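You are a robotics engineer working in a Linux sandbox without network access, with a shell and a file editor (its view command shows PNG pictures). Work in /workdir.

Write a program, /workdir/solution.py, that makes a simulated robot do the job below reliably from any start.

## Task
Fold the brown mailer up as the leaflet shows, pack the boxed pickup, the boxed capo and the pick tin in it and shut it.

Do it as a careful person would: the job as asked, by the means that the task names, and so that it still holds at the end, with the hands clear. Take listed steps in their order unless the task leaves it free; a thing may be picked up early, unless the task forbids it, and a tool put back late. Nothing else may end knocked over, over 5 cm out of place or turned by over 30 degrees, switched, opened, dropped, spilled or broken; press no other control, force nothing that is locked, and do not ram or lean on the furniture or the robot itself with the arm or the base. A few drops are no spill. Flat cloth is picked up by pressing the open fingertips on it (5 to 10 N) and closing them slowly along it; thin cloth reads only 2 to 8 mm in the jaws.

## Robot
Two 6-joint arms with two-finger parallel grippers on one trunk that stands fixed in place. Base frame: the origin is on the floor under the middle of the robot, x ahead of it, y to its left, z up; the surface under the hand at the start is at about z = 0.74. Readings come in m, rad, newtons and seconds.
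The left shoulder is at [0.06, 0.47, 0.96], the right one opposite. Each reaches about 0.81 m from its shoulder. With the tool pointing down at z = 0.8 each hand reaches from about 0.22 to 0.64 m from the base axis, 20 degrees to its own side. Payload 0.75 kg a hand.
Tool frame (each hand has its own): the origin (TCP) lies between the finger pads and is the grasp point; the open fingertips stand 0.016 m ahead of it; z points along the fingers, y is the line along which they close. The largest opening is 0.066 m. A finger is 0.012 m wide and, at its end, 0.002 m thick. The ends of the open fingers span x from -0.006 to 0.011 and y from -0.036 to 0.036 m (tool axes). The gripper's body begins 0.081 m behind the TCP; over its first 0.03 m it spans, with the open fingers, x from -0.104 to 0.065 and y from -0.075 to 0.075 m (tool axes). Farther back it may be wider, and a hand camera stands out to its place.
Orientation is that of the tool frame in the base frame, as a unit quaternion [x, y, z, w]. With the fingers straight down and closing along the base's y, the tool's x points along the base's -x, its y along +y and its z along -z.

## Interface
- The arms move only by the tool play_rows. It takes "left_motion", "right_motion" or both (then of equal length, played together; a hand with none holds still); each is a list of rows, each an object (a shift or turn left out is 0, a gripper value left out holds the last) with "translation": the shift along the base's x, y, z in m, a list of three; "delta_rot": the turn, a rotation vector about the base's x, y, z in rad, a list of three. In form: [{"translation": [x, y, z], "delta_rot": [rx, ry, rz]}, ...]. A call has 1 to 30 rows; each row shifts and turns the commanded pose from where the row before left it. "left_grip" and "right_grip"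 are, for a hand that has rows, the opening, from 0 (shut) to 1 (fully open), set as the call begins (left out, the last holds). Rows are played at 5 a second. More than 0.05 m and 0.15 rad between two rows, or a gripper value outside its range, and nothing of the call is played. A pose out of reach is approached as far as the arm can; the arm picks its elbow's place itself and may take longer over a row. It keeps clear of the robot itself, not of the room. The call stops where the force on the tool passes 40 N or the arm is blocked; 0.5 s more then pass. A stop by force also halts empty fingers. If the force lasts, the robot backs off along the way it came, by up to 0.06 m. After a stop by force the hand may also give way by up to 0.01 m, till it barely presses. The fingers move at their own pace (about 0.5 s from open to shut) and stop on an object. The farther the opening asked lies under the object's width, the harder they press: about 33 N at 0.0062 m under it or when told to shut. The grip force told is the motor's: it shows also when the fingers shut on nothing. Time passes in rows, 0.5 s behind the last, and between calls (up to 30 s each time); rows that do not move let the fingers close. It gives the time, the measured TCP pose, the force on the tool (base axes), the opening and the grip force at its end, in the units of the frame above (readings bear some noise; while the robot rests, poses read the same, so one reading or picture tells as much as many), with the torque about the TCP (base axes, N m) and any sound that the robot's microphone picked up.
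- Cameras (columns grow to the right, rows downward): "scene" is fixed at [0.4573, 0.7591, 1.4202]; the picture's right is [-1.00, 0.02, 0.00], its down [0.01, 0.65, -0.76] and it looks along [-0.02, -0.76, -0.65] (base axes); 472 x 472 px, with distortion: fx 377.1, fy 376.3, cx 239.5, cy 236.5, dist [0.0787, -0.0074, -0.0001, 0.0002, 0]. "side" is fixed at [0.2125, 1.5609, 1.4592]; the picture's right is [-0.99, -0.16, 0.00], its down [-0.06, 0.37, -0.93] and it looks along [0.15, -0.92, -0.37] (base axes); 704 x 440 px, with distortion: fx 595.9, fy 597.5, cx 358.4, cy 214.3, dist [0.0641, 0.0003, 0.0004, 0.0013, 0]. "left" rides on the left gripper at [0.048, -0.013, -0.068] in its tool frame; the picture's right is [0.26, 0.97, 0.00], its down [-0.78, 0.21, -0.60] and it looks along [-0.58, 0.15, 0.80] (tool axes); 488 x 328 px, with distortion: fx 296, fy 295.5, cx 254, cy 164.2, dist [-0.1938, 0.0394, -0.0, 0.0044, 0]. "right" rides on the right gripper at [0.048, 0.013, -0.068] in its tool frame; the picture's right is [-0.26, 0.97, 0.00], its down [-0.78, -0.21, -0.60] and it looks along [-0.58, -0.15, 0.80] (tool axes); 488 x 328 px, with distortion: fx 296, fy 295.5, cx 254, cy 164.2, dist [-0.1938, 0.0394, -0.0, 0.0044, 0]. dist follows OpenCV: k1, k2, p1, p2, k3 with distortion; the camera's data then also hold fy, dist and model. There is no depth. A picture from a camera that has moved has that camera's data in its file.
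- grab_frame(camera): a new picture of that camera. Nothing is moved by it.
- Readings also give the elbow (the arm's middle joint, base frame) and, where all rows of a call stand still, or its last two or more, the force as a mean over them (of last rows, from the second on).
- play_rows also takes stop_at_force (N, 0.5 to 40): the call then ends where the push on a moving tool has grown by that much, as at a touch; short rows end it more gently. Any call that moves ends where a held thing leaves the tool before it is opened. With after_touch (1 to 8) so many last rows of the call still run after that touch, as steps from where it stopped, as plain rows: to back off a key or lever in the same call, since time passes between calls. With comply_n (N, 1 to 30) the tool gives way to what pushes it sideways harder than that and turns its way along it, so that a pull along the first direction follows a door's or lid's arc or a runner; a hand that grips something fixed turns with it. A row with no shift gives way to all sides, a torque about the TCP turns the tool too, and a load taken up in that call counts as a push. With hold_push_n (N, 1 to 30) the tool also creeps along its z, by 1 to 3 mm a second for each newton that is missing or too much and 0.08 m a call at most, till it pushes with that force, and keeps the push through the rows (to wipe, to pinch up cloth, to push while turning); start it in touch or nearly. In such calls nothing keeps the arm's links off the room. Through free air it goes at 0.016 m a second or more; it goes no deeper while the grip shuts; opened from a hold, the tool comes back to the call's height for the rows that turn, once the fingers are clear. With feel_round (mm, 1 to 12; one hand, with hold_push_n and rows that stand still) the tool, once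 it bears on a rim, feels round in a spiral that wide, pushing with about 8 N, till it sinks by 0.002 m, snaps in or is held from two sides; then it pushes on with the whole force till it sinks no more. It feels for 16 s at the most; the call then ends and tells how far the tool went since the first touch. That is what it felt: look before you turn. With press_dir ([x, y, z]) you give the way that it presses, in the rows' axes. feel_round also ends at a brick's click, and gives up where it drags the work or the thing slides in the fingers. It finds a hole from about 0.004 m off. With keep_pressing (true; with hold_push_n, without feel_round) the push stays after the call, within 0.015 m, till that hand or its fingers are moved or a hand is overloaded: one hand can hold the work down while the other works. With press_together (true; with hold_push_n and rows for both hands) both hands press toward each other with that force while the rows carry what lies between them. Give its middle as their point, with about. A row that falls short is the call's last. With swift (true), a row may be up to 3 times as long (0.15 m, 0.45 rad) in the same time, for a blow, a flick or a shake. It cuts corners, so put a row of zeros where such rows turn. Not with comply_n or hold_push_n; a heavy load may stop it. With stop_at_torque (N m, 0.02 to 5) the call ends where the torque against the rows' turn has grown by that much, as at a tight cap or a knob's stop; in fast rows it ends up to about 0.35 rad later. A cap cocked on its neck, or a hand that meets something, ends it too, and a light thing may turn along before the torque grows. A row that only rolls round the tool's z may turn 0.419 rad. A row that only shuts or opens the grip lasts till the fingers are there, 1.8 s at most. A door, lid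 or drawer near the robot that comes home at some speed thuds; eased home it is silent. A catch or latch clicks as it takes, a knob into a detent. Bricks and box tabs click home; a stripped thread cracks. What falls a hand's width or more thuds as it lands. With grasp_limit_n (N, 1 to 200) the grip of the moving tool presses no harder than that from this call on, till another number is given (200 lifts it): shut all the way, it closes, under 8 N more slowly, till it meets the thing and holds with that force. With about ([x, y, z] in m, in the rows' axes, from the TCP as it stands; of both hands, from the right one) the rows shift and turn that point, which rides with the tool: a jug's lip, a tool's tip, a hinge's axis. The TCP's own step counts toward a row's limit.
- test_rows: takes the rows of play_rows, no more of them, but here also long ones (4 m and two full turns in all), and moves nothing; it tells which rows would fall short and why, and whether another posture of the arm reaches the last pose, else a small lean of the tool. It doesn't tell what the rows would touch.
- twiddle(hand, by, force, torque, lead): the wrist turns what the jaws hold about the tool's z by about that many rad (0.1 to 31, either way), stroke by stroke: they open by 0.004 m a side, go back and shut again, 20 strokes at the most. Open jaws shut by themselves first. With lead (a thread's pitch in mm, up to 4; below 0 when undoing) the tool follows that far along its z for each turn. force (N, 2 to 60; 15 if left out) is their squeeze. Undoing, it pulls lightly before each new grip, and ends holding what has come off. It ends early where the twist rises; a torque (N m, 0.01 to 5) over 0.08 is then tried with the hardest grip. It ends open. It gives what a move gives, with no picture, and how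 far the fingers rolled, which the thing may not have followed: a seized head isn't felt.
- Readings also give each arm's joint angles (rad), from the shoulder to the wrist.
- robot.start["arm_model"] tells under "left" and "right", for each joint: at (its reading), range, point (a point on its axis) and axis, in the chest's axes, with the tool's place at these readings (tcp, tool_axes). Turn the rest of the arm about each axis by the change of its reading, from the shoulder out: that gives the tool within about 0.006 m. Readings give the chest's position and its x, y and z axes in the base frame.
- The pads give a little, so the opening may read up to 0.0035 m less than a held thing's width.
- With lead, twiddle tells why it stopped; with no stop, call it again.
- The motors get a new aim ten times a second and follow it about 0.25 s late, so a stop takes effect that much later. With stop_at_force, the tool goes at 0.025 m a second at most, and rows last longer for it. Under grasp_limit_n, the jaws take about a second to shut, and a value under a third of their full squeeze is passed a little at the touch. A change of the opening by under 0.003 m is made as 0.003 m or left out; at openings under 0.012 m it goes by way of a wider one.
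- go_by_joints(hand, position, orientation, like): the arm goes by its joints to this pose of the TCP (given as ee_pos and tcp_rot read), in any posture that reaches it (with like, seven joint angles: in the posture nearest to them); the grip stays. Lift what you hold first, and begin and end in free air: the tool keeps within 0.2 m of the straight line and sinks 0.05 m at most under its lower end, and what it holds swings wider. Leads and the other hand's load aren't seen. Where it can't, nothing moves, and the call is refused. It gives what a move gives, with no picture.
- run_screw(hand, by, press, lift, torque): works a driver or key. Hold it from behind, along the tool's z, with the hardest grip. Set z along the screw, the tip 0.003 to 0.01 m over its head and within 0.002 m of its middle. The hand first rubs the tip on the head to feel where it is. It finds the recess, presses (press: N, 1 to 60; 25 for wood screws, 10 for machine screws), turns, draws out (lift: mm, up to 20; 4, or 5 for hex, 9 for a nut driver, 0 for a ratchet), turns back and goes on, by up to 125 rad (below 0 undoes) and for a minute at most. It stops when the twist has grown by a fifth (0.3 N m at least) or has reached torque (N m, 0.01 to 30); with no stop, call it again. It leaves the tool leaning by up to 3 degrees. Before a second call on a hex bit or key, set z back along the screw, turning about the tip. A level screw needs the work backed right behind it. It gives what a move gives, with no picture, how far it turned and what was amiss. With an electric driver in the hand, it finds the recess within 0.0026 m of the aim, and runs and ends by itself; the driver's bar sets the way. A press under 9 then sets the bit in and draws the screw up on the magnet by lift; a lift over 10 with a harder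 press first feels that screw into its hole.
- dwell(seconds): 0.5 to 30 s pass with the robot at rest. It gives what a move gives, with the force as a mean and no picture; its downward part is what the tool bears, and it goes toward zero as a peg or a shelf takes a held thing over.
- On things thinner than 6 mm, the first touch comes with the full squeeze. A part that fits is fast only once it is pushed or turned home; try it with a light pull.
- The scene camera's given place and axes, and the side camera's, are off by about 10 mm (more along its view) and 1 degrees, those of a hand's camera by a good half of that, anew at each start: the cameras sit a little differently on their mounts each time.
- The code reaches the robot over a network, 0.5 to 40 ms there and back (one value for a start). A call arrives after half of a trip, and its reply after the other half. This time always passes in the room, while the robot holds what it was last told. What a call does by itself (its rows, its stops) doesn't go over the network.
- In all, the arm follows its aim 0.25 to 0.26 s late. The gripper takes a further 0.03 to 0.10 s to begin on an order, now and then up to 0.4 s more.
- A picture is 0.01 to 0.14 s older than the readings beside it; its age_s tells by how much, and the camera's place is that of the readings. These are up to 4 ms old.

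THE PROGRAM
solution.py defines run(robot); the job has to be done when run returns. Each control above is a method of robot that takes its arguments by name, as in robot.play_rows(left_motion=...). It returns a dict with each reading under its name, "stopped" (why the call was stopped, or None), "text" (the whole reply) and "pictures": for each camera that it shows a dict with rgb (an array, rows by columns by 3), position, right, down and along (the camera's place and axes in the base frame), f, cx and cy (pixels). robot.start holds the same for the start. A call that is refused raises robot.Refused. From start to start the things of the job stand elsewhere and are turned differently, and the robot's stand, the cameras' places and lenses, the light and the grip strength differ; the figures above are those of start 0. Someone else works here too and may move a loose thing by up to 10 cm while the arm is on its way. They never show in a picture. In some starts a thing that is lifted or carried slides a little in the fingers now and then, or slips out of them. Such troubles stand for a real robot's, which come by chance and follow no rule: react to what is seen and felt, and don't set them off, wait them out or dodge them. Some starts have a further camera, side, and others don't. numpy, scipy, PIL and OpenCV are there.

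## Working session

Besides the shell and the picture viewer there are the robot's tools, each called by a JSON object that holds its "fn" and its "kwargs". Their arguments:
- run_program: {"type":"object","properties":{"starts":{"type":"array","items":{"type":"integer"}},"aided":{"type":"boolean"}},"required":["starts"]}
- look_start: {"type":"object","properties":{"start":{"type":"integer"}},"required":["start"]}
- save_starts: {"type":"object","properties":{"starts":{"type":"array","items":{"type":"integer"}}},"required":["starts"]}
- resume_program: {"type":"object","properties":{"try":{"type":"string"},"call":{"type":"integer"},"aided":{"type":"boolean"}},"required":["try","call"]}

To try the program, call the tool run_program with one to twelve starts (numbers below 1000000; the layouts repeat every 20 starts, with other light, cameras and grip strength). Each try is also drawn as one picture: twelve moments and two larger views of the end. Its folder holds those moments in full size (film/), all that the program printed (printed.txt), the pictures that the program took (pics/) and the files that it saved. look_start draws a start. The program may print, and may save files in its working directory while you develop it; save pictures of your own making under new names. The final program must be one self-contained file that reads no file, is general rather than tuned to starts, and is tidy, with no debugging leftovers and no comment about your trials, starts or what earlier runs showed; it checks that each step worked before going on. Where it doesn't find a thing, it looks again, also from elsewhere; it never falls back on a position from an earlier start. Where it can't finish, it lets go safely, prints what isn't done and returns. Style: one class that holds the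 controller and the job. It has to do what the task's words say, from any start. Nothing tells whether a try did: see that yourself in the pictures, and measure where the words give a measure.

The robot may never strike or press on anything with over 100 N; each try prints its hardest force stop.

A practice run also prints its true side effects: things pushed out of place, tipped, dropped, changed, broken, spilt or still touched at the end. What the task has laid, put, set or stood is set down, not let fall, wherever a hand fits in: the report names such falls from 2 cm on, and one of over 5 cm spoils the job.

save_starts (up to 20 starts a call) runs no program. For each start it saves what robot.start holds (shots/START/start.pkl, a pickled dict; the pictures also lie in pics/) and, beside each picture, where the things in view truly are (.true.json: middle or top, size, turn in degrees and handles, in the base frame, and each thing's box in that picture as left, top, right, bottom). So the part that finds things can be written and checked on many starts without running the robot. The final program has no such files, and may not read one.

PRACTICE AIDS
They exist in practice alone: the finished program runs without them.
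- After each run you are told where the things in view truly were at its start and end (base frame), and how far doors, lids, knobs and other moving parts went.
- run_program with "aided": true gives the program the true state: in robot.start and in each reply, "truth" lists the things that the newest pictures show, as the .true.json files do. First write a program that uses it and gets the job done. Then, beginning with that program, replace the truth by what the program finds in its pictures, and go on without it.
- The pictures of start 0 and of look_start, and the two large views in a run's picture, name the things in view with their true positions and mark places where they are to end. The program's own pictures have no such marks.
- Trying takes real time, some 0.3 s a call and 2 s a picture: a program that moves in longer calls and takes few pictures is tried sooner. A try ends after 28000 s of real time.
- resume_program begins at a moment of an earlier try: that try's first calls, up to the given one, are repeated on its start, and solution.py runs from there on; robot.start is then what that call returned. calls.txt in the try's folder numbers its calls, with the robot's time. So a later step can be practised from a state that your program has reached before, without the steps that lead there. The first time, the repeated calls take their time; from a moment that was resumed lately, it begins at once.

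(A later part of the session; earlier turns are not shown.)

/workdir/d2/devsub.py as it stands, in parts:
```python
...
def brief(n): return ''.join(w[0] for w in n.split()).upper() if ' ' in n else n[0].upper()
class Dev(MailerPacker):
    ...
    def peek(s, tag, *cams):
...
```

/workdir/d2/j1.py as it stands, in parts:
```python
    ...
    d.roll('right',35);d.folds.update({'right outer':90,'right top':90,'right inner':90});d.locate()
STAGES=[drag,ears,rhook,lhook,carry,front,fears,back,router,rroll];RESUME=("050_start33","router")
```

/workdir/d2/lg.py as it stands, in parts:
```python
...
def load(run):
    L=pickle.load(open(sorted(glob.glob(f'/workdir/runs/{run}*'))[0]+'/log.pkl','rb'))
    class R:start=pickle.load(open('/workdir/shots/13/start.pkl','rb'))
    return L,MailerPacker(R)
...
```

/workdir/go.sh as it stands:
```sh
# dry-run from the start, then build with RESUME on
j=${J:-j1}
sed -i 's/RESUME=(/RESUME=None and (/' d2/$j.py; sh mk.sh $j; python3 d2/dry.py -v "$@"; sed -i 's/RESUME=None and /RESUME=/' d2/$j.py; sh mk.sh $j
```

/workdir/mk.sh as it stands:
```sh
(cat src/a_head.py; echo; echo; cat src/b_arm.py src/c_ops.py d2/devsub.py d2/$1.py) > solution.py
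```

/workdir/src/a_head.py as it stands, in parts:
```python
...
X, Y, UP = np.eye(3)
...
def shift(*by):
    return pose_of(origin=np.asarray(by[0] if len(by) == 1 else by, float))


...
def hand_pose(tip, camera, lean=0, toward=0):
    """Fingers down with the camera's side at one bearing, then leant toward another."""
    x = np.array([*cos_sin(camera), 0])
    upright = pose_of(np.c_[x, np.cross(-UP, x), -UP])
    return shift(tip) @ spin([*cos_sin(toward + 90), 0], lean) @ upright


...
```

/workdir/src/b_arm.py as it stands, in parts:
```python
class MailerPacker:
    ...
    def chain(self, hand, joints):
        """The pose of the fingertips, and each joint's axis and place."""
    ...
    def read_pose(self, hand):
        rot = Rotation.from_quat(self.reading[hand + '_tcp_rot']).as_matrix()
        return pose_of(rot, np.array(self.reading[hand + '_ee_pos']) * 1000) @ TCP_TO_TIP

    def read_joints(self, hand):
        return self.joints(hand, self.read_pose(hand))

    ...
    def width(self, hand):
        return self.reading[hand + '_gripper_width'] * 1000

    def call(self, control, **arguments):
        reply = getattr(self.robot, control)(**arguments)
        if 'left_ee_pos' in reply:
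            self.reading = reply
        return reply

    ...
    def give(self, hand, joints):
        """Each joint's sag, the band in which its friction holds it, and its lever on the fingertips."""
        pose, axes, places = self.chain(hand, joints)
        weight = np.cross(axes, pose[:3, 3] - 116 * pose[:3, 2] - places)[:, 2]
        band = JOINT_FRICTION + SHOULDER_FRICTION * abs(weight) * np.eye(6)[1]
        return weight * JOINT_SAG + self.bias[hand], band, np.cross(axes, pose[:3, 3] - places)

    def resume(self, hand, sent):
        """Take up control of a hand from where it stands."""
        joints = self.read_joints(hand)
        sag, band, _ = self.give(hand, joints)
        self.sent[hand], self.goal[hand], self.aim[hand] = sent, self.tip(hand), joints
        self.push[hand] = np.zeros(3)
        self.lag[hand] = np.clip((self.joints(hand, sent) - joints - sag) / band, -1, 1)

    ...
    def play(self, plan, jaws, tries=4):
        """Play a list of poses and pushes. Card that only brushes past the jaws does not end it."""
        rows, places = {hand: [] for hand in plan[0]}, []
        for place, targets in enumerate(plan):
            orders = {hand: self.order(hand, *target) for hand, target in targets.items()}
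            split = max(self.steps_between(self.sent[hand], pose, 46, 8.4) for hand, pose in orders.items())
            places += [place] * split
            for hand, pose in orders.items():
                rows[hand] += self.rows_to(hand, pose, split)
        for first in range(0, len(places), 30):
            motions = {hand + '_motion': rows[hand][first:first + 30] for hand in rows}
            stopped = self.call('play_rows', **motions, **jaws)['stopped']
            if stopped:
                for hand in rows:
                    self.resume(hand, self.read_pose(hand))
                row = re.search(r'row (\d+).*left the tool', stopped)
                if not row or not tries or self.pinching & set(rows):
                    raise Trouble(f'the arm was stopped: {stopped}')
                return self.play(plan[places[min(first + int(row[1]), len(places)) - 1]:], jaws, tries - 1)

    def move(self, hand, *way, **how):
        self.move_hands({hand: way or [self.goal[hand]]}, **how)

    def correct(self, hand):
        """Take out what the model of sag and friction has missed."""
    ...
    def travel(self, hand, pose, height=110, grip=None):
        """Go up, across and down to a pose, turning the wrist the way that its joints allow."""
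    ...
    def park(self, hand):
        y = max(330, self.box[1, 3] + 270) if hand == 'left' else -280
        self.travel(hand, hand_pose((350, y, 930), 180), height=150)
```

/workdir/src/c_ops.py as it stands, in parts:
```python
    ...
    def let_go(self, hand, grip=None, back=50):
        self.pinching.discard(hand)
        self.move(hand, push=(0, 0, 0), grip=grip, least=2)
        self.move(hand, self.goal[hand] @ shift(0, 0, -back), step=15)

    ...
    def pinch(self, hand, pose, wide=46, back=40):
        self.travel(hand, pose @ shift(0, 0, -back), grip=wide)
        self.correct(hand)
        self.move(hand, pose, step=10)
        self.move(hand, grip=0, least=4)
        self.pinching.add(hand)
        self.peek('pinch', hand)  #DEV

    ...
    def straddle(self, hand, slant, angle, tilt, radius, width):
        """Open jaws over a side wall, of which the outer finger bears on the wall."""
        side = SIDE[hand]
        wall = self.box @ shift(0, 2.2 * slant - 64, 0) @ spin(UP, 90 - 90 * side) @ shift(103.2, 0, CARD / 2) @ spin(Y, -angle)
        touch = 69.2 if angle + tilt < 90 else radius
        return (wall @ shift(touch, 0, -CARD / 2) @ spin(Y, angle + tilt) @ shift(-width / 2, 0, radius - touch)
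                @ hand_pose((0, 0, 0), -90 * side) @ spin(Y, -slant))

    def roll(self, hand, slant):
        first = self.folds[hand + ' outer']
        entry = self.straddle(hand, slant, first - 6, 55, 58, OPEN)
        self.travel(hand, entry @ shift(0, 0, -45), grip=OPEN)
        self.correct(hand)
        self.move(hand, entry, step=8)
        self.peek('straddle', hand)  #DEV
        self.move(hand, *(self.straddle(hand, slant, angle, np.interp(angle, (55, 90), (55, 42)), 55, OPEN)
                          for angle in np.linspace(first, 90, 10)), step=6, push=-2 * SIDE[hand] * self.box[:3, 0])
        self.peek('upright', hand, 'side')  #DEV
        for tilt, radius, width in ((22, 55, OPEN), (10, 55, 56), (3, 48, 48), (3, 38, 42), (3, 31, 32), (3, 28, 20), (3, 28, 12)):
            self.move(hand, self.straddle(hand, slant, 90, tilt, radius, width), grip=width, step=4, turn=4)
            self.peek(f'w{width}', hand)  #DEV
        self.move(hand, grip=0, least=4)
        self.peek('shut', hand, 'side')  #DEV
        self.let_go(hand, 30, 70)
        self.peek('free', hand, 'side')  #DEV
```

```bash
cd /workdir; python3 - <<'E'
s=open('src/b_arm.py').read()
s=s.replace('''    def resume(self, hand, sent):
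        """Take up control of a hand from where it stands."""
        joints = self.read_joints(hand)
        sag, band, _ = self.give(hand, joints)
''','''    def resume(self, hand, sent=None):
        """Take up control of a hand from where it stands; after a stop, the robot has aimed it to stay there."""
        joints = self.read_joints(hand)
        sag, band, _ = self.give(hand, joints)
        sent = self.chain(hand, joints + sag)[0] if sent is None else sent
''').replace("self.resume(hand, self.read_pose(hand))","self.resume(hand)")
open('src/b_arm.py','w').write(s)
s=open('src/c_ops.py').read()
s=s.replace("""(3, 28, 20), (3, 28, 12)):""","""(3, 28, 24)):""").replace("""        self.move(hand, grip=0, least=4)
        self.peek('shut', hand, 'side')  #DEV
""","""        for _ in range(8):
            self.move(hand, grip=0, least=4, push=(0, 0, 0))
            self.peek('shut', hand)  #DEV
            if self.width(hand) < 11:
                break
            self.move(hand, grip=self.width(hand) + 6, least=2)
""")
open('src/c_ops.py','w').write(s)
E
sh mk.sh j1
```

```text
(no output)
```

{"fn": "resume_program", "kwargs": {"try": "050_start33", "call": 374, "aided": true}}

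```text
start 33: the program ran to its end; ended at 581 s after 34 calls; force stops 0; side effects: order box left back ear is still touched; picture: runs/052_start33/film.png
truly, at the start (base frame, m): brown mailer middle [0.318, 0.037, 0.741], turned -68.0 degrees; boxed pickup middle [0.357, -0.29, 0.76], turned -87.0 degrees; brown mailer inside top [0.321, 0.038, 0.743], turned -68.0 degrees; boxed capo middle [0.511, -0.283, 0.758], turned -87.0 degrees; pick tin middle [0.434, -0.286, 0.757], turned -87.0 degrees; brown mailer back wall middle [0.407, 0.073, 0.741], turned to -0.0 degrees (shut 90.0, open 0.0); brown mailer front wall middle [0.229, 0.001, 0.741], turned to 0.0 degrees (shut 90.0, open 0.0); brown mailer right outer wall middle [0.369, -0.091, 0.741], turned to 0.0 degrees (shut 90.0, open 0.0); brown mailer right back ear middle [0.453, -0.046, 0.741], turned to 0.0 degrees (shut 90.0, open 0.0); brown mailer left back ear middle [0.358, 0.19, 0.741], turned to 0.0 degrees (shut 90.0, open 0.0); brown mailer left outer wall middle [0.266, 0.165, 0.741], turned to 0.0 degrees (shut 90.0, open 0.0); brown mailer lid middle [0.495, 0.108, 0.741], turned to -0.0 degrees (shut 90.0, open 0.0); brown mailer right wall top middle [0.383, -0.126, 0.741], turned to 0.0 degrees (shut 90.0, open 0.0); brown mailer right front ear middle [0.277, -0.117, 0.741], turned to -0.0 degrees (shut 90.0, open 0.0); red goods board middle [0.432, -0.287, 0.744], turned -87.0 degrees; brown mailer left front ear middle [0.182, 0.12, 0.741], turned to -0.0 degrees (shut 90.0, open 0.0)
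truly, at the end (base frame, m): brown mailer middle [0.392, 0.166, 0.741], turned -51.0 degrees; boxed pickup middle [0.357, -0.29, 0.76], turned -87.0 degrees; brown mailer inside top [0.395, 0.168, 0.743], turned -51.0 degrees; boxed capo middle [0.511, -0.283, 0.758], turned -87.0 degrees; pick tin middle [0.434, -0.286, 0.757], turned -87.0 degrees; brown mailer left back ear middle [0.355, 0.264, 0.774], turned to 90.4 degrees (shut 90.0, open 0.0); brown mailer right wall top middle [0.455, 0.088, 0.812], turned to 69.5 degrees (shut 90.0, open 0.0); brown mailer left outer wall middle [0.305, 0.273, 0.742], turned to 0.7 degrees (shut 90.0, open 0.0); brown mailer right front ear middle [0.426, 0.065, 0.777], turned to 89.6 degrees (shut 90.0, open 0.0); brown mailer left inner wall middle [0.288, 0.295, 0.783], turned to 10.7 degrees (shut 90.0, open 0.0); brown mailer right inner wall middle [0.452, 0.091, 0.779], turned to 109.2 degrees (shut 90.0, open 0.0); brown mailer right outer wall middle [0.457, 0.085, 0.776], turned to 89.9 degrees (shut 90.0, open 0.0); brown mailer left wall top middle [0.284, 0.3, 0.746], turned to 89.9 degrees (shut 90.0, open 0.0); brown mailer left front ear middle [0.257, 0.22, 0.774], turned to -13.1 degrees (shut 90.0, open 0.0); brown mailer right lid wing middle [0.512, 0.111, 0.871], turned to 0.1 degrees (shut 90.0, open 0.0); brown mailer left lid wing middle [0.364, 0.295, 0.871], turned to 0.0 degrees (shut 90.0, open 0.0)
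truly, parts that move: brown mailer back wall turns from 90 (shut) to 0 (open) degrees: -0 at the start, -0 to -0 on the way, -0 at the end; brown mailer front wall turns from 90 (shut) to 0 (open) degrees: 0 at the start, 0 to 0 on the way, 0 at the end; brown mailer right outer wall turns from 90 (shut) to 0 (open) degrees: 0 at the start, 0 to 90 on the way, 89.9 at the end; brown mailer right back ear turns from 90 (shut) to 0 (open) degrees: 0 at the start, 0 to 92 on the way, 89.6 at the end; brown mailer left back ear turns from 90 (shut) to 0 (open) degrees: 0 at the start, 0 to 91.2 on the way, 90.4 at the end; brown mailer left outer wall turns from 90 (shut) to 0 (open) degrees: 0 at the start, 0 to 1.7 on the way, 0.7 at the end; brown mailer lid turns from 90 (shut) to 0 (open) degrees: -0 at the start, -0 to -0 on the way, -0 at the end; brown mailer right wall top turns from 90 (shut) to 0 (open) degrees: 0 at the start, 0 to 99.4 on the way, 69.5 at the end
379 straddle: box[ 0.  0. -0.] RO=34 RT=99 RI=12 w66.0 e[ 1. -1. -3.]
382 upright: box[0. 2. 1.] tilt2 RO=86 RT=81 RFE=94 w66.0 e[ 4.  0. -4.]
384 w66.0: box[-1.  1. -0.] RT=79 RFE=96 RI=17 w66.0 e[ 2. -2. -4.]
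386 w56: box[-1.  2. -0.] RT=74 RI=29 w56.0 e[-0.  1.  2.]
388 w48: box[-1.  2. -0.] RT=69 RI=48 w48.6 e[-2.  3.  7.]
390 w42: box[-2.  2. -0.] RT=79 RFE=92 RI=59 w42.2 e[-2. -0.  0.]
392 w32: box[-3.  2.  1.] RT=82 RI=70 w30.8 e[-3.  2.  3.]
394 w24: box[-3.  2.  1.] RT=88 RI=75 w24.4 e[-4. -0. -1.]
396 shut: box[-3.  2. -0.] RBE=90 RFE=89 RI=80 w19.8 e[-2. -1. -1.]
399 shut: box[-2.  3.  1.] RT=72 RI=102 w13.2 e[ 2. -2. -2.]
402 shut: box[-3.  3.  1.] RT=70 RI=110 w8.4 e[ 4. -1. -3.]
406 free: box[-3.  3.  1.]  w30.4 e[-1. -0. -1.]
407 at: box[-3.  3.  1.] 
CHECK rroll 408 t=581 [392. 166. -51.] B=90 F=81 RO=90 RBE=90 LBE=90 RT=70 RFE=90 LFE=-13 LI=11 LT=90 RI=109
```

```bash
cd /workdir; python3 - <<'E'
s=open('d2/j1.py').read()
s=s.replace("STAGES=[","""def seat(d):
    d.peek('look','left','right')
    p=d.box@hand_pose((98.5,0,74),0,25,-60);d.travel('right',shift(15*UP)@p,grip=0,height=120);d.correct('right');d.peek('over','right')
    for f in (3,6,10,15):d.move('right',p,push=-f*UP,least=3,step=5);d.peek(f'f{f}','right')
    d.let_go('right');d.peek('free','left','right','side')
STAGES=[""").replace("rroll];","rroll,seat];").replace('("050_start33","router")','("052_start33","rroll")')
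open('d2/j1.py','w').write(s)
E
sh go.sh seat
```

```text
seat:42 move r   f+:RT=1 f+:RO=1 f+:RI=5
seat:43 let_go r   f+:RO=1 f+:RT=1 f+:RI=5
calls 333
```

{"fn": "resume_program", "kwargs": {"try": "052_start33", "call": 408, "aided": true}}

```text
start 33: the program ran to its end; ended at 595 s after 20 calls; force stops 0; side effects: order box left back ear is still touched; picture: runs/053_start33/film.png
truly, at the start (base frame, m): brown mailer middle [0.318, 0.037, 0.741], turned -68.0 degrees; boxed pickup middle [0.357, -0.29, 0.76], turned -87.0 degrees; brown mailer inside top [0.321, 0.038, 0.743], turned -68.0 degrees; boxed capo middle [0.511, -0.283, 0.758], turned -87.0 degrees; pick tin middle [0.434, -0.286, 0.757], turned -87.0 degrees; brown mailer back wall middle [0.407, 0.073, 0.741], turned to -0.0 degrees (shut 90.0, open 0.0); brown mailer front wall middle [0.229, 0.001, 0.741], turned to 0.0 degrees (shut 90.0, open 0.0); brown mailer right outer wall middle [0.369, -0.091, 0.741], turned to 0.0 degrees (shut 90.0, open 0.0); brown mailer right back ear middle [0.453, -0.046, 0.741], turned to 0.0 degrees (shut 90.0, open 0.0); brown mailer left back ear middle [0.358, 0.19, 0.741], turned to 0.0 degrees (shut 90.0, open 0.0); brown mailer left outer wall middle [0.266, 0.165, 0.741], turned to 0.0 degrees (shut 90.0, open 0.0); brown mailer lid middle [0.495, 0.108, 0.741], turned to -0.0 degrees (shut 90.0, open 0.0); brown mailer right wall top middle [0.383, -0.126, 0.741], turned to 0.0 degrees (shut 90.0, open 0.0); brown mailer right front ear middle [0.277, -0.117, 0.741], turned to -0.0 degrees (shut 90.0, open 0.0); red goods board middle [0.432, -0.287, 0.744], turned -87.0 degrees; brown mailer left front ear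 middle [0.182, 0.12, 0.741], turned to -0.0 degrees (shut 90.0, open 0.0)
truly, at the end (base frame, m): brown mailer middle [0.392, 0.166, 0.741], turned -51.0 degrees; boxed pickup middle [0.357, -0.29, 0.76], turned -87.0 degrees; brown mailer inside top [0.395, 0.168, 0.743], turned -51.0 degrees; boxed capo middle [0.511, -0.283, 0.758], turned -87.0 degrees; pick tin middle [0.434, -0.286, 0.757], turned -87.0 degrees; brown mailer left back ear middle [0.355, 0.264, 0.774], turned to 90.1 degrees (shut 90.0, open 0.0); brown mailer left outer wall middle [0.305, 0.273, 0.742], turned to 0.7 degrees (shut 90.0, open 0.0); brown mailer right wall top middle [0.455, 0.088, 0.812], turned to 69.7 degrees (shut 90.0, open 0.0); brown mailer left inner wall middle [0.288, 0.294, 0.783], turned to 10.7 degrees (shut 90.0, open 0.0); brown mailer left wall top middle [0.284, 0.3, 0.746], turned to 89.9 degrees (shut 90.0, open 0.0); brown mailer right lid wing middle [0.513, 0.112, 0.871], turned to 0.1 degrees (shut 90.0, open 0.0); brown mailer left front ear middle [0.257, 0.22, 0.774], turned to -13.1 degrees (shut 90.0, open 0.0); brown mailer right front ear middle [0.426, 0.065, 0.777], turned to 89.6 degrees (shut 90.0, open 0.0); brown mailer right inner wall middle [0.453, 0.091, 0.779], turned to 108.7 degrees (shut 90.0, open 0.0); brown mailer right outer wall middle [0.458, 0.086, 0.776], turned to 89.8 degrees (shut 90.0, open 0.0); brown mailer left lid wing middle [0.364, 0.295, 0.871], turned to 0.0 degrees (shut 90.0, open 0.0)
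truly, parts that move: brown mailer back wall turns from 90 (shut) to 0 (open) degrees: -0 at the start, -0 to -0 on the way, -0 at the end; brown mailer front wall turns from 90 (shut) to 0 (open) degrees: 0 at the start, 0 to 0 on the way, 0 at the end; brown mailer right outer wall turns from 90 (shut) to 0 (open) degrees: 0 at the start, 0 to 90 on the way, 89.8 at the end; brown mailer right back ear turns from 90 (shut) to 0 (open) degrees: 0 at the start, 0 to 92 on the way, 89.6 at the end; brown mailer left back ear turns from 90 (shut) to 0 (open) degrees: 0 at the start, 0 to 91.2 on the way, 90.1 at the end; brown mailer left outer wall turns from 90 (shut) to 0 (open) degrees: 0 at the start, 0 to 1.7 on the way, 0.7 at the end; brown mailer lid turns from 90 (shut) to 0 (open) degrees: -0 at the start, -0 to -0 on the way, -0 at the end; brown mailer right wall top turns from 90 (shut) to 0 (open) degrees: 0 at the start, 0 to 99.4 on the way, 69.7 at the end
410 look: box[0. 0. 0.]  w1.8 e[-7. -7. -7.] w30.4 e[-1. -1. -1.]
414 over: box[0. 0. 0.]  w0.0 e[ 2. -2. -6.]
416 f3: box[1. 1. 0.]  w0.0 e[ 2. -1.  1.]
418 f6: box[1. 1. 0.]  w0.0 e[ 2. -1.  1.]
420 f10: box[1. 1. 0.]  w0.0 e[ 2. -1.  1.]
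422 f15: box[0. 0. 0.]  w0.0 e[ 2. -2.  1.]
427 free: box[0. 0. 0.]  w1.8 e[-7. -7. -7.] w0.0 e[-1. -0. -3.]
CHECK seat 428 t=595 [392. 166. -51.] B=90 F=81 RO=90 RBE=90 LBE=90 RT=70 RFE=90 LFE=-13 LI=11 LT=90 RI=109
```

```bash
cd /workdir; python3 d2/sheet.py 053 409,410,414,422,425,426,427 .3
```

```text
(no output)
```

View /workdir/tmp/a.png

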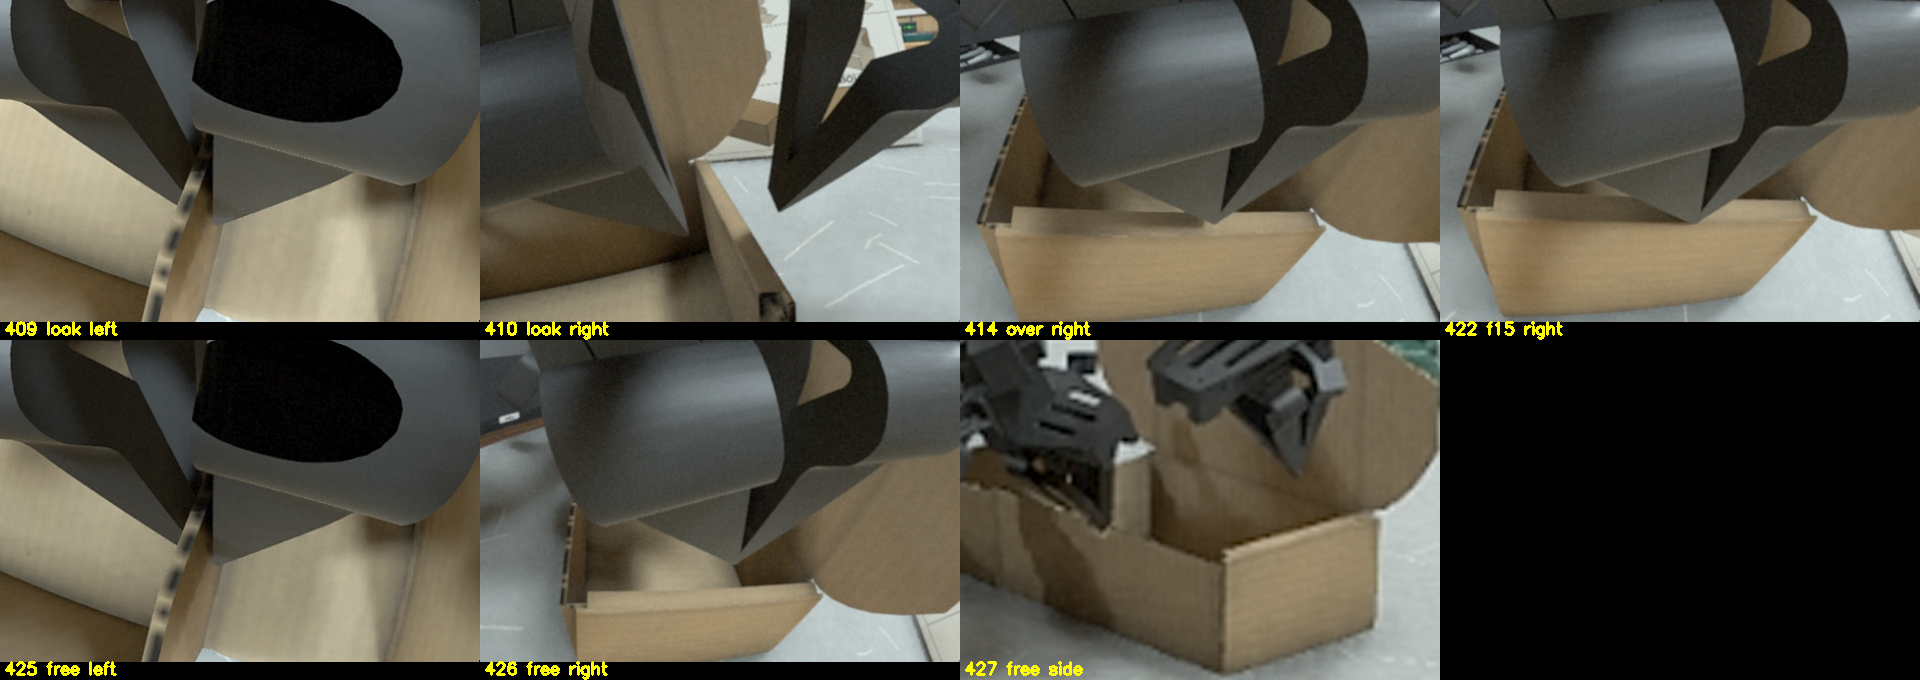

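```bash
cd /workdir; python3 - <<'E'
s=open('d2/j1.py').read()
a=s.index("def seat(d):");b=s.index("STAGES=[")
s=s[:a]+"""def fine(d,t):
    for c in ('right','side'):d.call('grab_frame',camera=c);d.log[-1]['tag']=t
    print(t,d.n,'w%.1f'%d.width('right'),' '.join(f'{brief(k)}={d.now[k]:.1f}' for k in('front','right outer','right top','right inner','right front ear','right back ear')),[round(v*1000,1) for v in d.truth['brown mailer right front ear']['centre']])
def seat(d):
    fine(d,'a');p=d.straddle('right',35,90,0,26,10)
    d.move('right',p@shift(0,0,-50),grip=26);d.move('right',p,step=8);d.correct('right')
    for i in range(3):
        d.move('right',grip=0,least=5);fine(d,'shut');d.move('right',grip=16,least=3);fine(d,'open')
    d.move('right',grip=0,squeeze=8,least=8);fine(d,'light')
    d.move('right',push=-12*UP,least=5);fine(d,'down')
    d.let_go('right',30,70);d.park('right');fine(d,'free');d.peek('free','scene')
"""+s[b:]
open('d2/j1.py','w').write(s)
E
sh mk.sh j1; python3 -c "
import json,glob,pickle
L=pickle.load(open('/workdir/runs/053_start33/log.pkl','rb'))
print([t for t in L[-2]['truth'] if 'inner' in t['name'] or 'wall top' in t['name']][:2])"
```

```text
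[{'name': 'brown mailer right wall top', 'centre': [0.455, 0.088, 0.812], 'moves': 'turns', 'axis': [-0.78, -0.63, 0.0], 'pivot': [0.458, 0.085, 0.811], 'now': 69.7, 'shut_open': [90.0, 0.0]}, {'name': 'brown mailer left inner wall', 'centre': [0.288, 0.294, 0.783], 'handles': [[0.291, 0.29, 0.808]], 'moves': 'turns', 'axis': [0.78, 0.63, 0.0], 'pivot': [0.284, 0.3, 0.749], 'now': 10.7, 'shut_open': [90.0, 0.0]}]
```

{"fn": "resume_program", "kwargs": {"try": "052_start33", "call": 408, "aided": true}}

```text
start 33: the program ran to its end; ended at 607 s after 37 calls; force stops 0; side effects: order box left back ear is still touched; picture: runs/054_start33/film.png
truly, at the start (base frame, m): brown mailer middle [0.318, 0.037, 0.741], turned -68.0 degrees; boxed pickup middle [0.357, -0.29, 0.76], turned -87.0 degrees; brown mailer inside top [0.321, 0.038, 0.743], turned -68.0 degrees; boxed capo middle [0.511, -0.283, 0.758], turned -87.0 degrees; pick tin middle [0.434, -0.286, 0.757], turned -87.0 degrees; brown mailer back wall middle [0.407, 0.073, 0.741], turned to -0.0 degrees (shut 90.0, open 0.0); brown mailer front wall middle [0.229, 0.001, 0.741], turned to 0.0 degrees (shut 90.0, open 0.0); brown mailer right outer wall middle [0.369, -0.091, 0.741], turned to 0.0 degrees (shut 90.0, open 0.0); brown mailer right back ear middle [0.453, -0.046, 0.741], turned to 0.0 degrees (shut 90.0, open 0.0); brown mailer left back ear middle [0.358, 0.19, 0.741], turned to 0.0 degrees (shut 90.0, open 0.0); brown mailer left outer wall middle [0.266, 0.165, 0.741], turned to 0.0 degrees (shut 90.0, open 0.0); brown mailer lid middle [0.495, 0.108, 0.741], turned to -0.0 degrees (shut 90.0, open 0.0); brown mailer right wall top middle [0.383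, -0.126, 0.741], turned to 0.0 degrees (shut 90.0, open 0.0); brown mailer right front ear middle [0.277, -0.117, 0.741], turned to -0.0 degrees (shut 90.0, open 0.0); red goods board middle [0.432, -0.287, 0.744], turned -87.0 degrees; brown mailer left front ear middle [0.182, 0.12, 0.741], turned to -0.0 degrees (shut 90.0, open 0.0)
truly, at the end (base frame, m): brown mailer middle [0.392, 0.164, 0.741], turned -52.0 degrees; boxed pickup middle [0.357, -0.29, 0.76], turned -87.0 degrees; brown mailer inside top [0.395, 0.167, 0.743], turned -52.0 degrees; boxed capo middle [0.511, -0.283, 0.758], turned -87.0 degrees; pick tin middle [0.434, -0.286, 0.757], turned -87.0 degrees; brown mailer left back ear middle [0.356, 0.263, 0.774], turned to 90.0 degrees (shut 90.0, open 0.0); brown mailer left outer wall middle [0.306, 0.272, 0.742], turned to 0.7 degrees (shut 90.0, open 0.0); brown mailer left inner wall middle [0.289, 0.294, 0.783], turned to 10.6 degrees (shut 90.0, open 0.0); brown mailer left wall top middle [0.285, 0.299, 0.746], turned to 89.7 degrees (shut 90.0, open 0.0); brown mailer left front ear middle [0.257, 0.219, 0.774], turned to -13.1 degrees (shut 90.0, open 0.0); brown mailer left lid wing middle [0.365, 0.293, 0.871], turned to 0.0 degrees (shut 90.0, open 0.0); brown mailer back wall middle [0.439, 0.202, 0.776], turned to 91.2 degrees (shut 90.0, open 0.0); brown mailer front wall middle [0.341, 0.124, 0.776], turned to 84.2 degrees (shut 90.0, open 0.0); brown mailer lid middle [0.438, 0.201, 0.87], turned to -0.4 degrees (shut 90.0, open 0.0); brown mailer right wall top middle [0.454, 0.086, 0.812], turned to 69.8 degrees (shut 90.0, open 0.0); brown mailer right outer wall middle [0.456, 0.083, 0.776], turned to 89.8 degrees (shut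 90.0, open 0.0)
truly, parts that move: brown mailer back wall turns from 90 (shut) to 0 (open) degrees: -0 at the start, -0 to 91.2 on the way, 91.2 at the end; brown mailer front wall turns from 90 (shut) to 0 (open) degrees: 0 at the start, 0 to 84.2 on the way, 84.2 at the end; brown mailer right outer wall turns from 90 (shut) to 0 (open) degrees: 0 at the start, 0 to 90 on the way, 89.8 at the end; brown mailer right back ear turns from 90 (shut) to 0 (open) degrees: 0 at the start, 0 to 0 on the way, 0 at the end; brown mailer left back ear turns from 90 (shut) to 0 (open) degrees: 0 at the start, 0 to 90.4 on the way, 90 at the end; brown mailer left outer wall turns from 90 (shut) to 0 (open) degrees: 0 at the start, 0 to 0.7 on the way, 0.7 at the end; brown mailer lid turns from 90 (shut) to 0 (open) degrees: -0 at the start, -0.4 to -0 on the way, -0.4 at the end; brown mailer right wall top turns from 90 (shut) to 0 (open) degrees: 0 at the start, 0 to 70.2 on the way, 69.8 at the end
a 410 w30.4 F=81.0 RO=89.9 RT=69.5 RI=109.2 RFE=89.6 RBE=89.6 [426.0, 65.0, 777.0]
shut 416 w8.2 F=81.0 RO=90.0 RT=69.3 RI=110.8 RFE=89.6 RBE=89.6 [426.0, 64.0, 777.0]
open 419 w16.2 F=81.0 RO=89.8 RT=69.7 RI=107.1 RFE=89.5 RBE=89.6 [426.0, 64.0, 777.0]
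shut 422 w8.2 F=81.0 RO=90.0 RT=69.0 RI=111.0 RFE=89.6 RBE=89.6 [426.0, 64.0, 777.0]
open 425 w16.2 F=81.0 RO=89.7 RT=70.2 RI=105.5 RFE=89.5 RBE=89.6 [426.0, 64.0, 777.0]
shut 428 w8.2 F=81.0 RO=90.0 RT=69.2 RI=110.8 RFE=89.6 RBE=89.6 [427.0, 64.0, 777.0]
open 431 w16.2 F=81.0 RO=89.8 RT=69.7 RI=107.1 RFE=89.5 RBE=89.6 [427.0, 64.0, 777.0]
light 434 w12.0 F=81.0 RO=89.8 RT=69.5 RI=107.4 RFE=89.6 RBE=89.6 [427.0, 64.0, 777.0]
down 437 w12.8 F=81.0 RO=89.8 RT=69.6 RI=107.5 RFE=89.6 RBE=89.6 [425.0, 63.0, 777.0]
free 443 w29.6 F=84.2 RO=89.8 RT=69.8 RI=107.1 RFE=89.5 RBE=89.6 [425.0, 63.0, 777.0]
444 free: box[ 2. -1. -1.] F=84 RI=107
CHECK seat 445 t=607 [392. 166. -51.] B=91 F=84 RO=90 RBE=90 LBE=90 RT=70 RFE=90 LFE=-13 LI=11 LT=90 RI=107
```

```bash
cd /workdir; python3 - <<'E'
s=open('d2/j1.py').read()
a=s.index("def seat(d):");b=s.index("STAGES=[")
s=s[:a]+"""def seat(d):
    for i,p in enumerate((hand_pose((70,0,62),180,25,-90),hand_pose((62,5,50),215,25,-90))):
        d.travel('right',d.box@p,grip=60,height=110);d.peek('look','right')
    d.let_go('right')
"""+s[b:]
open('d2/j1.py','w').write(s)
E
sh go.sh seat
```

```text
    [62.  5. 50.] [ 1.04 -0.04 -0.05 -0.17  1.21  1.36] plat 161
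seat:44 travel~ r slack -0.15 (17, 'rail', 'cam') f-:F=7 f-:RFE=2 f-:RO=1 f-:RT=0 f-:RI=0
    [62.  5. 50.] [ 1.04 -0.04 -0.05 -0.17  1.21  1.36] plat 161
seat:45 let_go r slack -0.15 (17, 'rail', 'cam') f-:F=7 f-:RFE=2 f-:RO=1 f-:RT=0 f-:RI=0
calls 331
```

```bash
cd /workdir; python3 - <<'E'
s=open('d2/j1.py').read()
a=s.index("def seat(d):");b=s.index("STAGES=[")
s=s[:a]+"""def seat(d):
    d.park('right');d.let_go('left',30)
    for i,p in enumerate((hand_pose((50,0,48),180,15,-90),hand_pose((55,5,40),195,15,-90))):
        d.travel('left',d.box@p,grip=56,height=110);d.peek('look','left')
    d.let_go('left')
"""+s[b:]
open('d2/j1.py','w').write(s)
E
sh go.sh seat
```

```text
seat:43 let_go l slack 0.01  
seat:45 travel~ l   rail:T=1 rail:L=1 f-:RT=7 f-:RI=6
seat:46 let_go l   rail:L=1 f-:RT=7 f-:RI=6
calls 335
```

```bash
cd /workdir; sed -i 's/hand_pose((50,0,48),180,15,-90),hand_pose((55,5,40),195,15,-90)/hand_pose((50,0,52),180,24,-100),hand_pose((50,5,42),190,24,-100)/' d2/j1.py; sh go.sh seat
```

```text
seat:43 let_go l slack 0.01  
seat:45 travel~ l   f-:F=5
seat:46 let_go l   f-:F=5
calls 335
```

{"fn": "resume_program", "kwargs": {"try": "052_start33", "call": 408, "aided": true}}

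```text
start 33: the program ran to its end; ended at 600 s after 13 calls; force stops 0; side effects: none; picture: runs/055_start33/film.png
truly, at the start (base frame, m): brown mailer middle [0.318, 0.037, 0.741], turned -68.0 degrees; boxed pickup middle [0.357, -0.29, 0.76], turned -87.0 degrees; brown mailer inside top [0.321, 0.038, 0.743], turned -68.0 degrees; boxed capo middle [0.511, -0.283, 0.758], turned -87.0 degrees; pick tin middle [0.434, -0.286, 0.757], turned -87.0 degrees; brown mailer back wall middle [0.407, 0.073, 0.741], turned to -0.0 degrees (shut 90.0, open 0.0); brown mailer front wall middle [0.229, 0.001, 0.741], turned to 0.0 degrees (shut 90.0, open 0.0); brown mailer right outer wall middle [0.369, -0.091, 0.741], turned to 0.0 degrees (shut 90.0, open 0.0); brown mailer right back ear middle [0.453, -0.046, 0.741], turned to 0.0 degrees (shut 90.0, open 0.0); brown mailer left back ear middle [0.358, 0.19, 0.741], turned to 0.0 degrees (shut 90.0, open 0.0); brown mailer left outer wall middle [0.266, 0.165, 0.741], turned to 0.0 degrees (shut 90.0, open 0.0); brown mailer lid middle [0.495, 0.108, 0.741], turned to -0.0 degrees (shut 90.0, open 0.0); brown mailer right wall top middle [0.383, -0.126, 0.741], turned to 0.0 degrees (shut 90.0, open 0.0); brown mailer right front ear middle [0.277, -0.117, 0.741], turned to -0.0 degrees (shut 90.0, open 0.0); red goods board middle [0.432, -0.287, 0.744], turned -87.0 degrees; brown mailer left front ear middle [0.182, 0.12, 0.741], turned to -0.0 degrees (shut 90.0, open 0.0)
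truly, at the end (base frame, m): brown mailer middle [0.391, 0.165, 0.741], turned -51.0 degrees; boxed pickup middle [0.357, -0.29, 0.76], turned -87.0 degrees; boxed capo middle [0.511, -0.283, 0.758], turned -87.0 degrees; pick tin middle [0.434, -0.286, 0.757], turned -87.0 degrees; brown mailer right wall top middle [0.453, 0.087, 0.812], turned to 69.5 degrees (shut 90.0, open 0.0); brown mailer right inner wall middle [0.451, 0.09, 0.779], turned to 109.0 degrees (shut 90.0, open 0.0); brown mailer right front ear middle [0.423, 0.063, 0.778], turned to 89.6 degrees (shut 90.0, open 0.0); brown mailer right outer wall middle [0.455, 0.084, 0.776], turned to 89.8 degrees (shut 90.0, open 0.0); brown mailer front wall middle [0.339, 0.124, 0.776], turned to 83.1 degrees (shut 90.0, open 0.0); brown mailer lid middle [0.453, 0.215, 0.869], turned to -1.5 degrees (shut 90.0, open 0.0); brown mailer back wall middle [0.442, 0.206, 0.776], turned to 82.8 degrees (shut 90.0, open 0.0); brown mailer right lid wing middle [0.526, 0.122, 0.87], turned to 0.1 degrees (shut 90.0, open 0.0); brown mailer left back ear middle [0.358, 0.267, 0.778], turned to 90.4 degrees (shut 90.0, open 0.0); brown mailer tuck flap middle [0.463, 0.223, 0.959], turned to 0.1 degrees (shut 90.0, open 0.0); brown mailer left front ear middle [0.256, 0.22, 0.774], turned to -13.1 degrees (shut 90.0, open 0.0); brown mailer left lid wing middle [0.379, 0.307, 0.87], turned to 0.0 degrees (shut 90.0, open 0.0)
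truly, parts that move: brown mailer back wall turns from 90 (shut) to 0 (open) degrees: -0 at the start, -0 to 91.2 on the way, 82.8 at the end; brown mailer front wall turns from 90 (shut) to 0 (open) degrees: 0 at the start, 0 to 84.2 on the way, 83.1 at the end; brown mailer right outer wall turns from 90 (shut) to 0 (open) degrees: 0 at the start, 0 to 89.9 on the way, 89.8 at the end; brown mailer right back ear turns from 90 (shut) to 0 (open) degrees: 0 at the start, 0 to 0 on the way, 0 at the end; brown mailer left back ear turns from 90 (shut) to 0 (open) degrees: 0 at the start, 0 to 90.4 on the way, 90.4 at the end; brown mailer left outer wall turns from 90 (shut) to 0 (open) degrees: 0 at the start, 0 to 0.7 on the way, 0.7 at the end; brown mailer lid turns from 90 (shut) to 0 (open) degrees: -0 at the start, -1.8 to -0 on the way, -1.5 at the end; brown mailer right wall top turns from 90 (shut) to 0 (open) degrees: 0 at the start, 0 to 69.5 on the way, 69.5 at the end
415 look: box[0. 0. 0.] F=84 w55.8 e[-2. -2. -3.]
418 look: box[0. 0. 0.]  w55.6 e[-2. -0.  0.]
CHECK seat 421 t=600 [392. 166. -51.] B=83 F=83 RO=90 RBE=90 LBE=90 RT=70 RFE=90 LFE=-13 LI=11 LT=90 RI=109
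```

```bash
cd /workdir; python3 - <<'E'
import pickle,cv2,numpy as np
L=pickle.load(open('/workdir/runs/055_start33/log.pkl','rb'))
I=[cv2.resize(cv2.rotate(e['pic'][1]['rgb'][...,::-1],cv2.ROTATE_180),None,fx=1.9,fy=1.9,interpolation=cv2.INTER_CUBIC) for e in L if 'pic' in e]
cv2.imwrite('tmp/a.png',(255*(np.hstack(I)/255.)**.6).astype(np.uint8))
E
```

```text
(no output)
```

View /workdir/tmp/a.png

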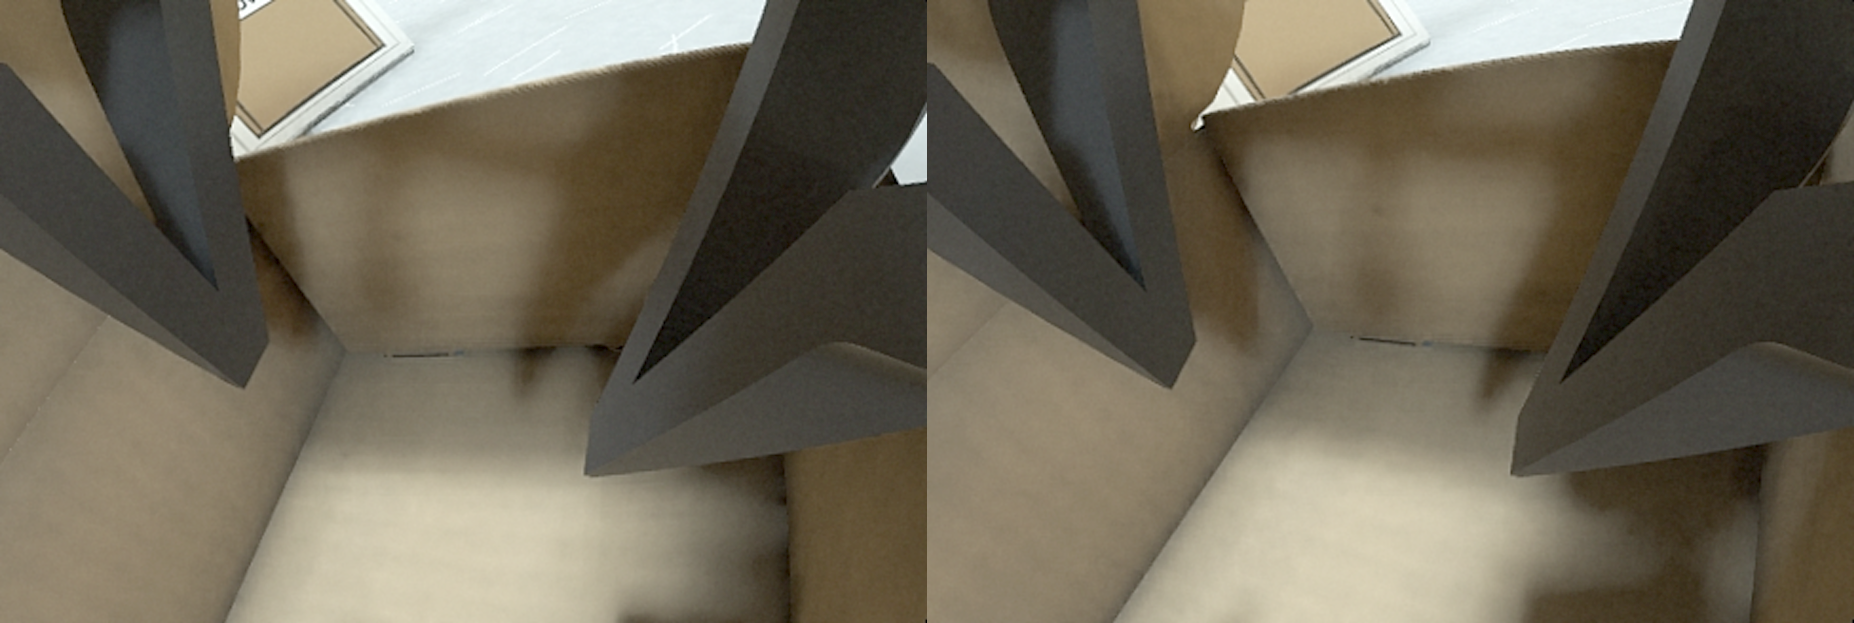

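```bash
cd /workdir; python3 - <<'E'
import pickle,cv2,numpy as np
L=pickle.load(open('/workdir/runs/055_start33/log.pkl','rb'))
I=[cv2.rotate(e['pic'][1]['rgb'][...,::-1],cv2.ROTATE_180) for e in L if 'pic' in e]
a=I[0][165:205,175:335];b=I[1][160:200,190:350]
im=np.vstack([cv2.resize(x,None,fx=9,fy=9,interpolation=cv2.INTER_CUBIC) for x in (a,b)]).astype(float)
cv2.imwrite('tmp/a.png',np.clip((im-20)*2.2,0,255).astype(np.uint8))
E
```

```text
(no output)
```

View /workdir/tmp/a.png

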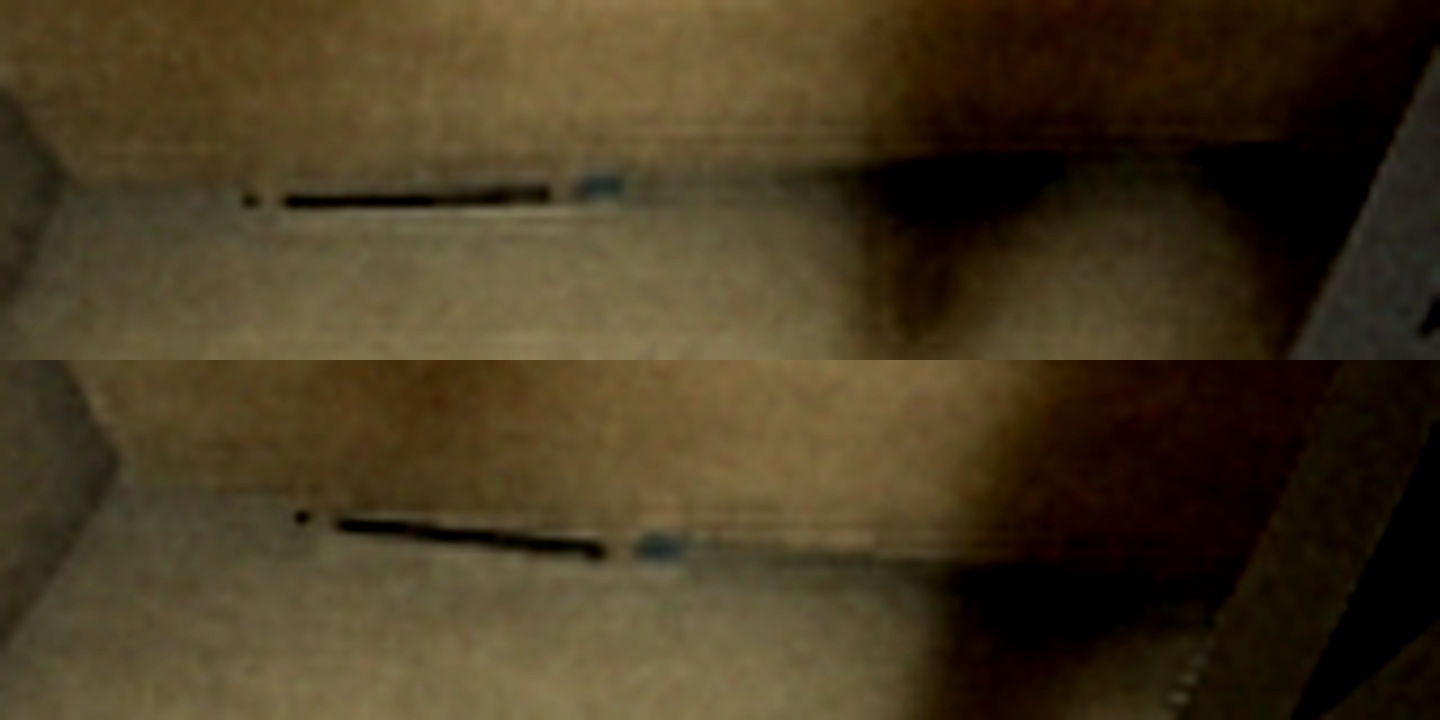

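```bash
cd /workdir; python3 - <<'E'
s=open('d2/j1.py').read()
a=s.index("def seat(d):");b=s.index("STAGES=[")
s=s[:a]+"""def seat(d):
    p=d.straddle('right',35,90,0,32,10)
    d.move('right',p@shift(0,0,-50),grip=26);d.move('right',p,step=8);d.correct('right')
    d.move('right',grip=0,least=5);fine(d,'shut')
    d.move('right',grip=0,squeeze=5,least=8);fine(d,'light')
    for i in (1,2,3):d.move('right',shift(-3*i*UP)@p,push=-4*i*UP,least=5);fine(d,'down');d.peek('e','right')
    d.let_go('right',30,70);fine(d,'free')
"""+s[b:]
open('d2/j1.py','w').write(s)
E
sh mk.sh j1
```

```text
(no output)
```

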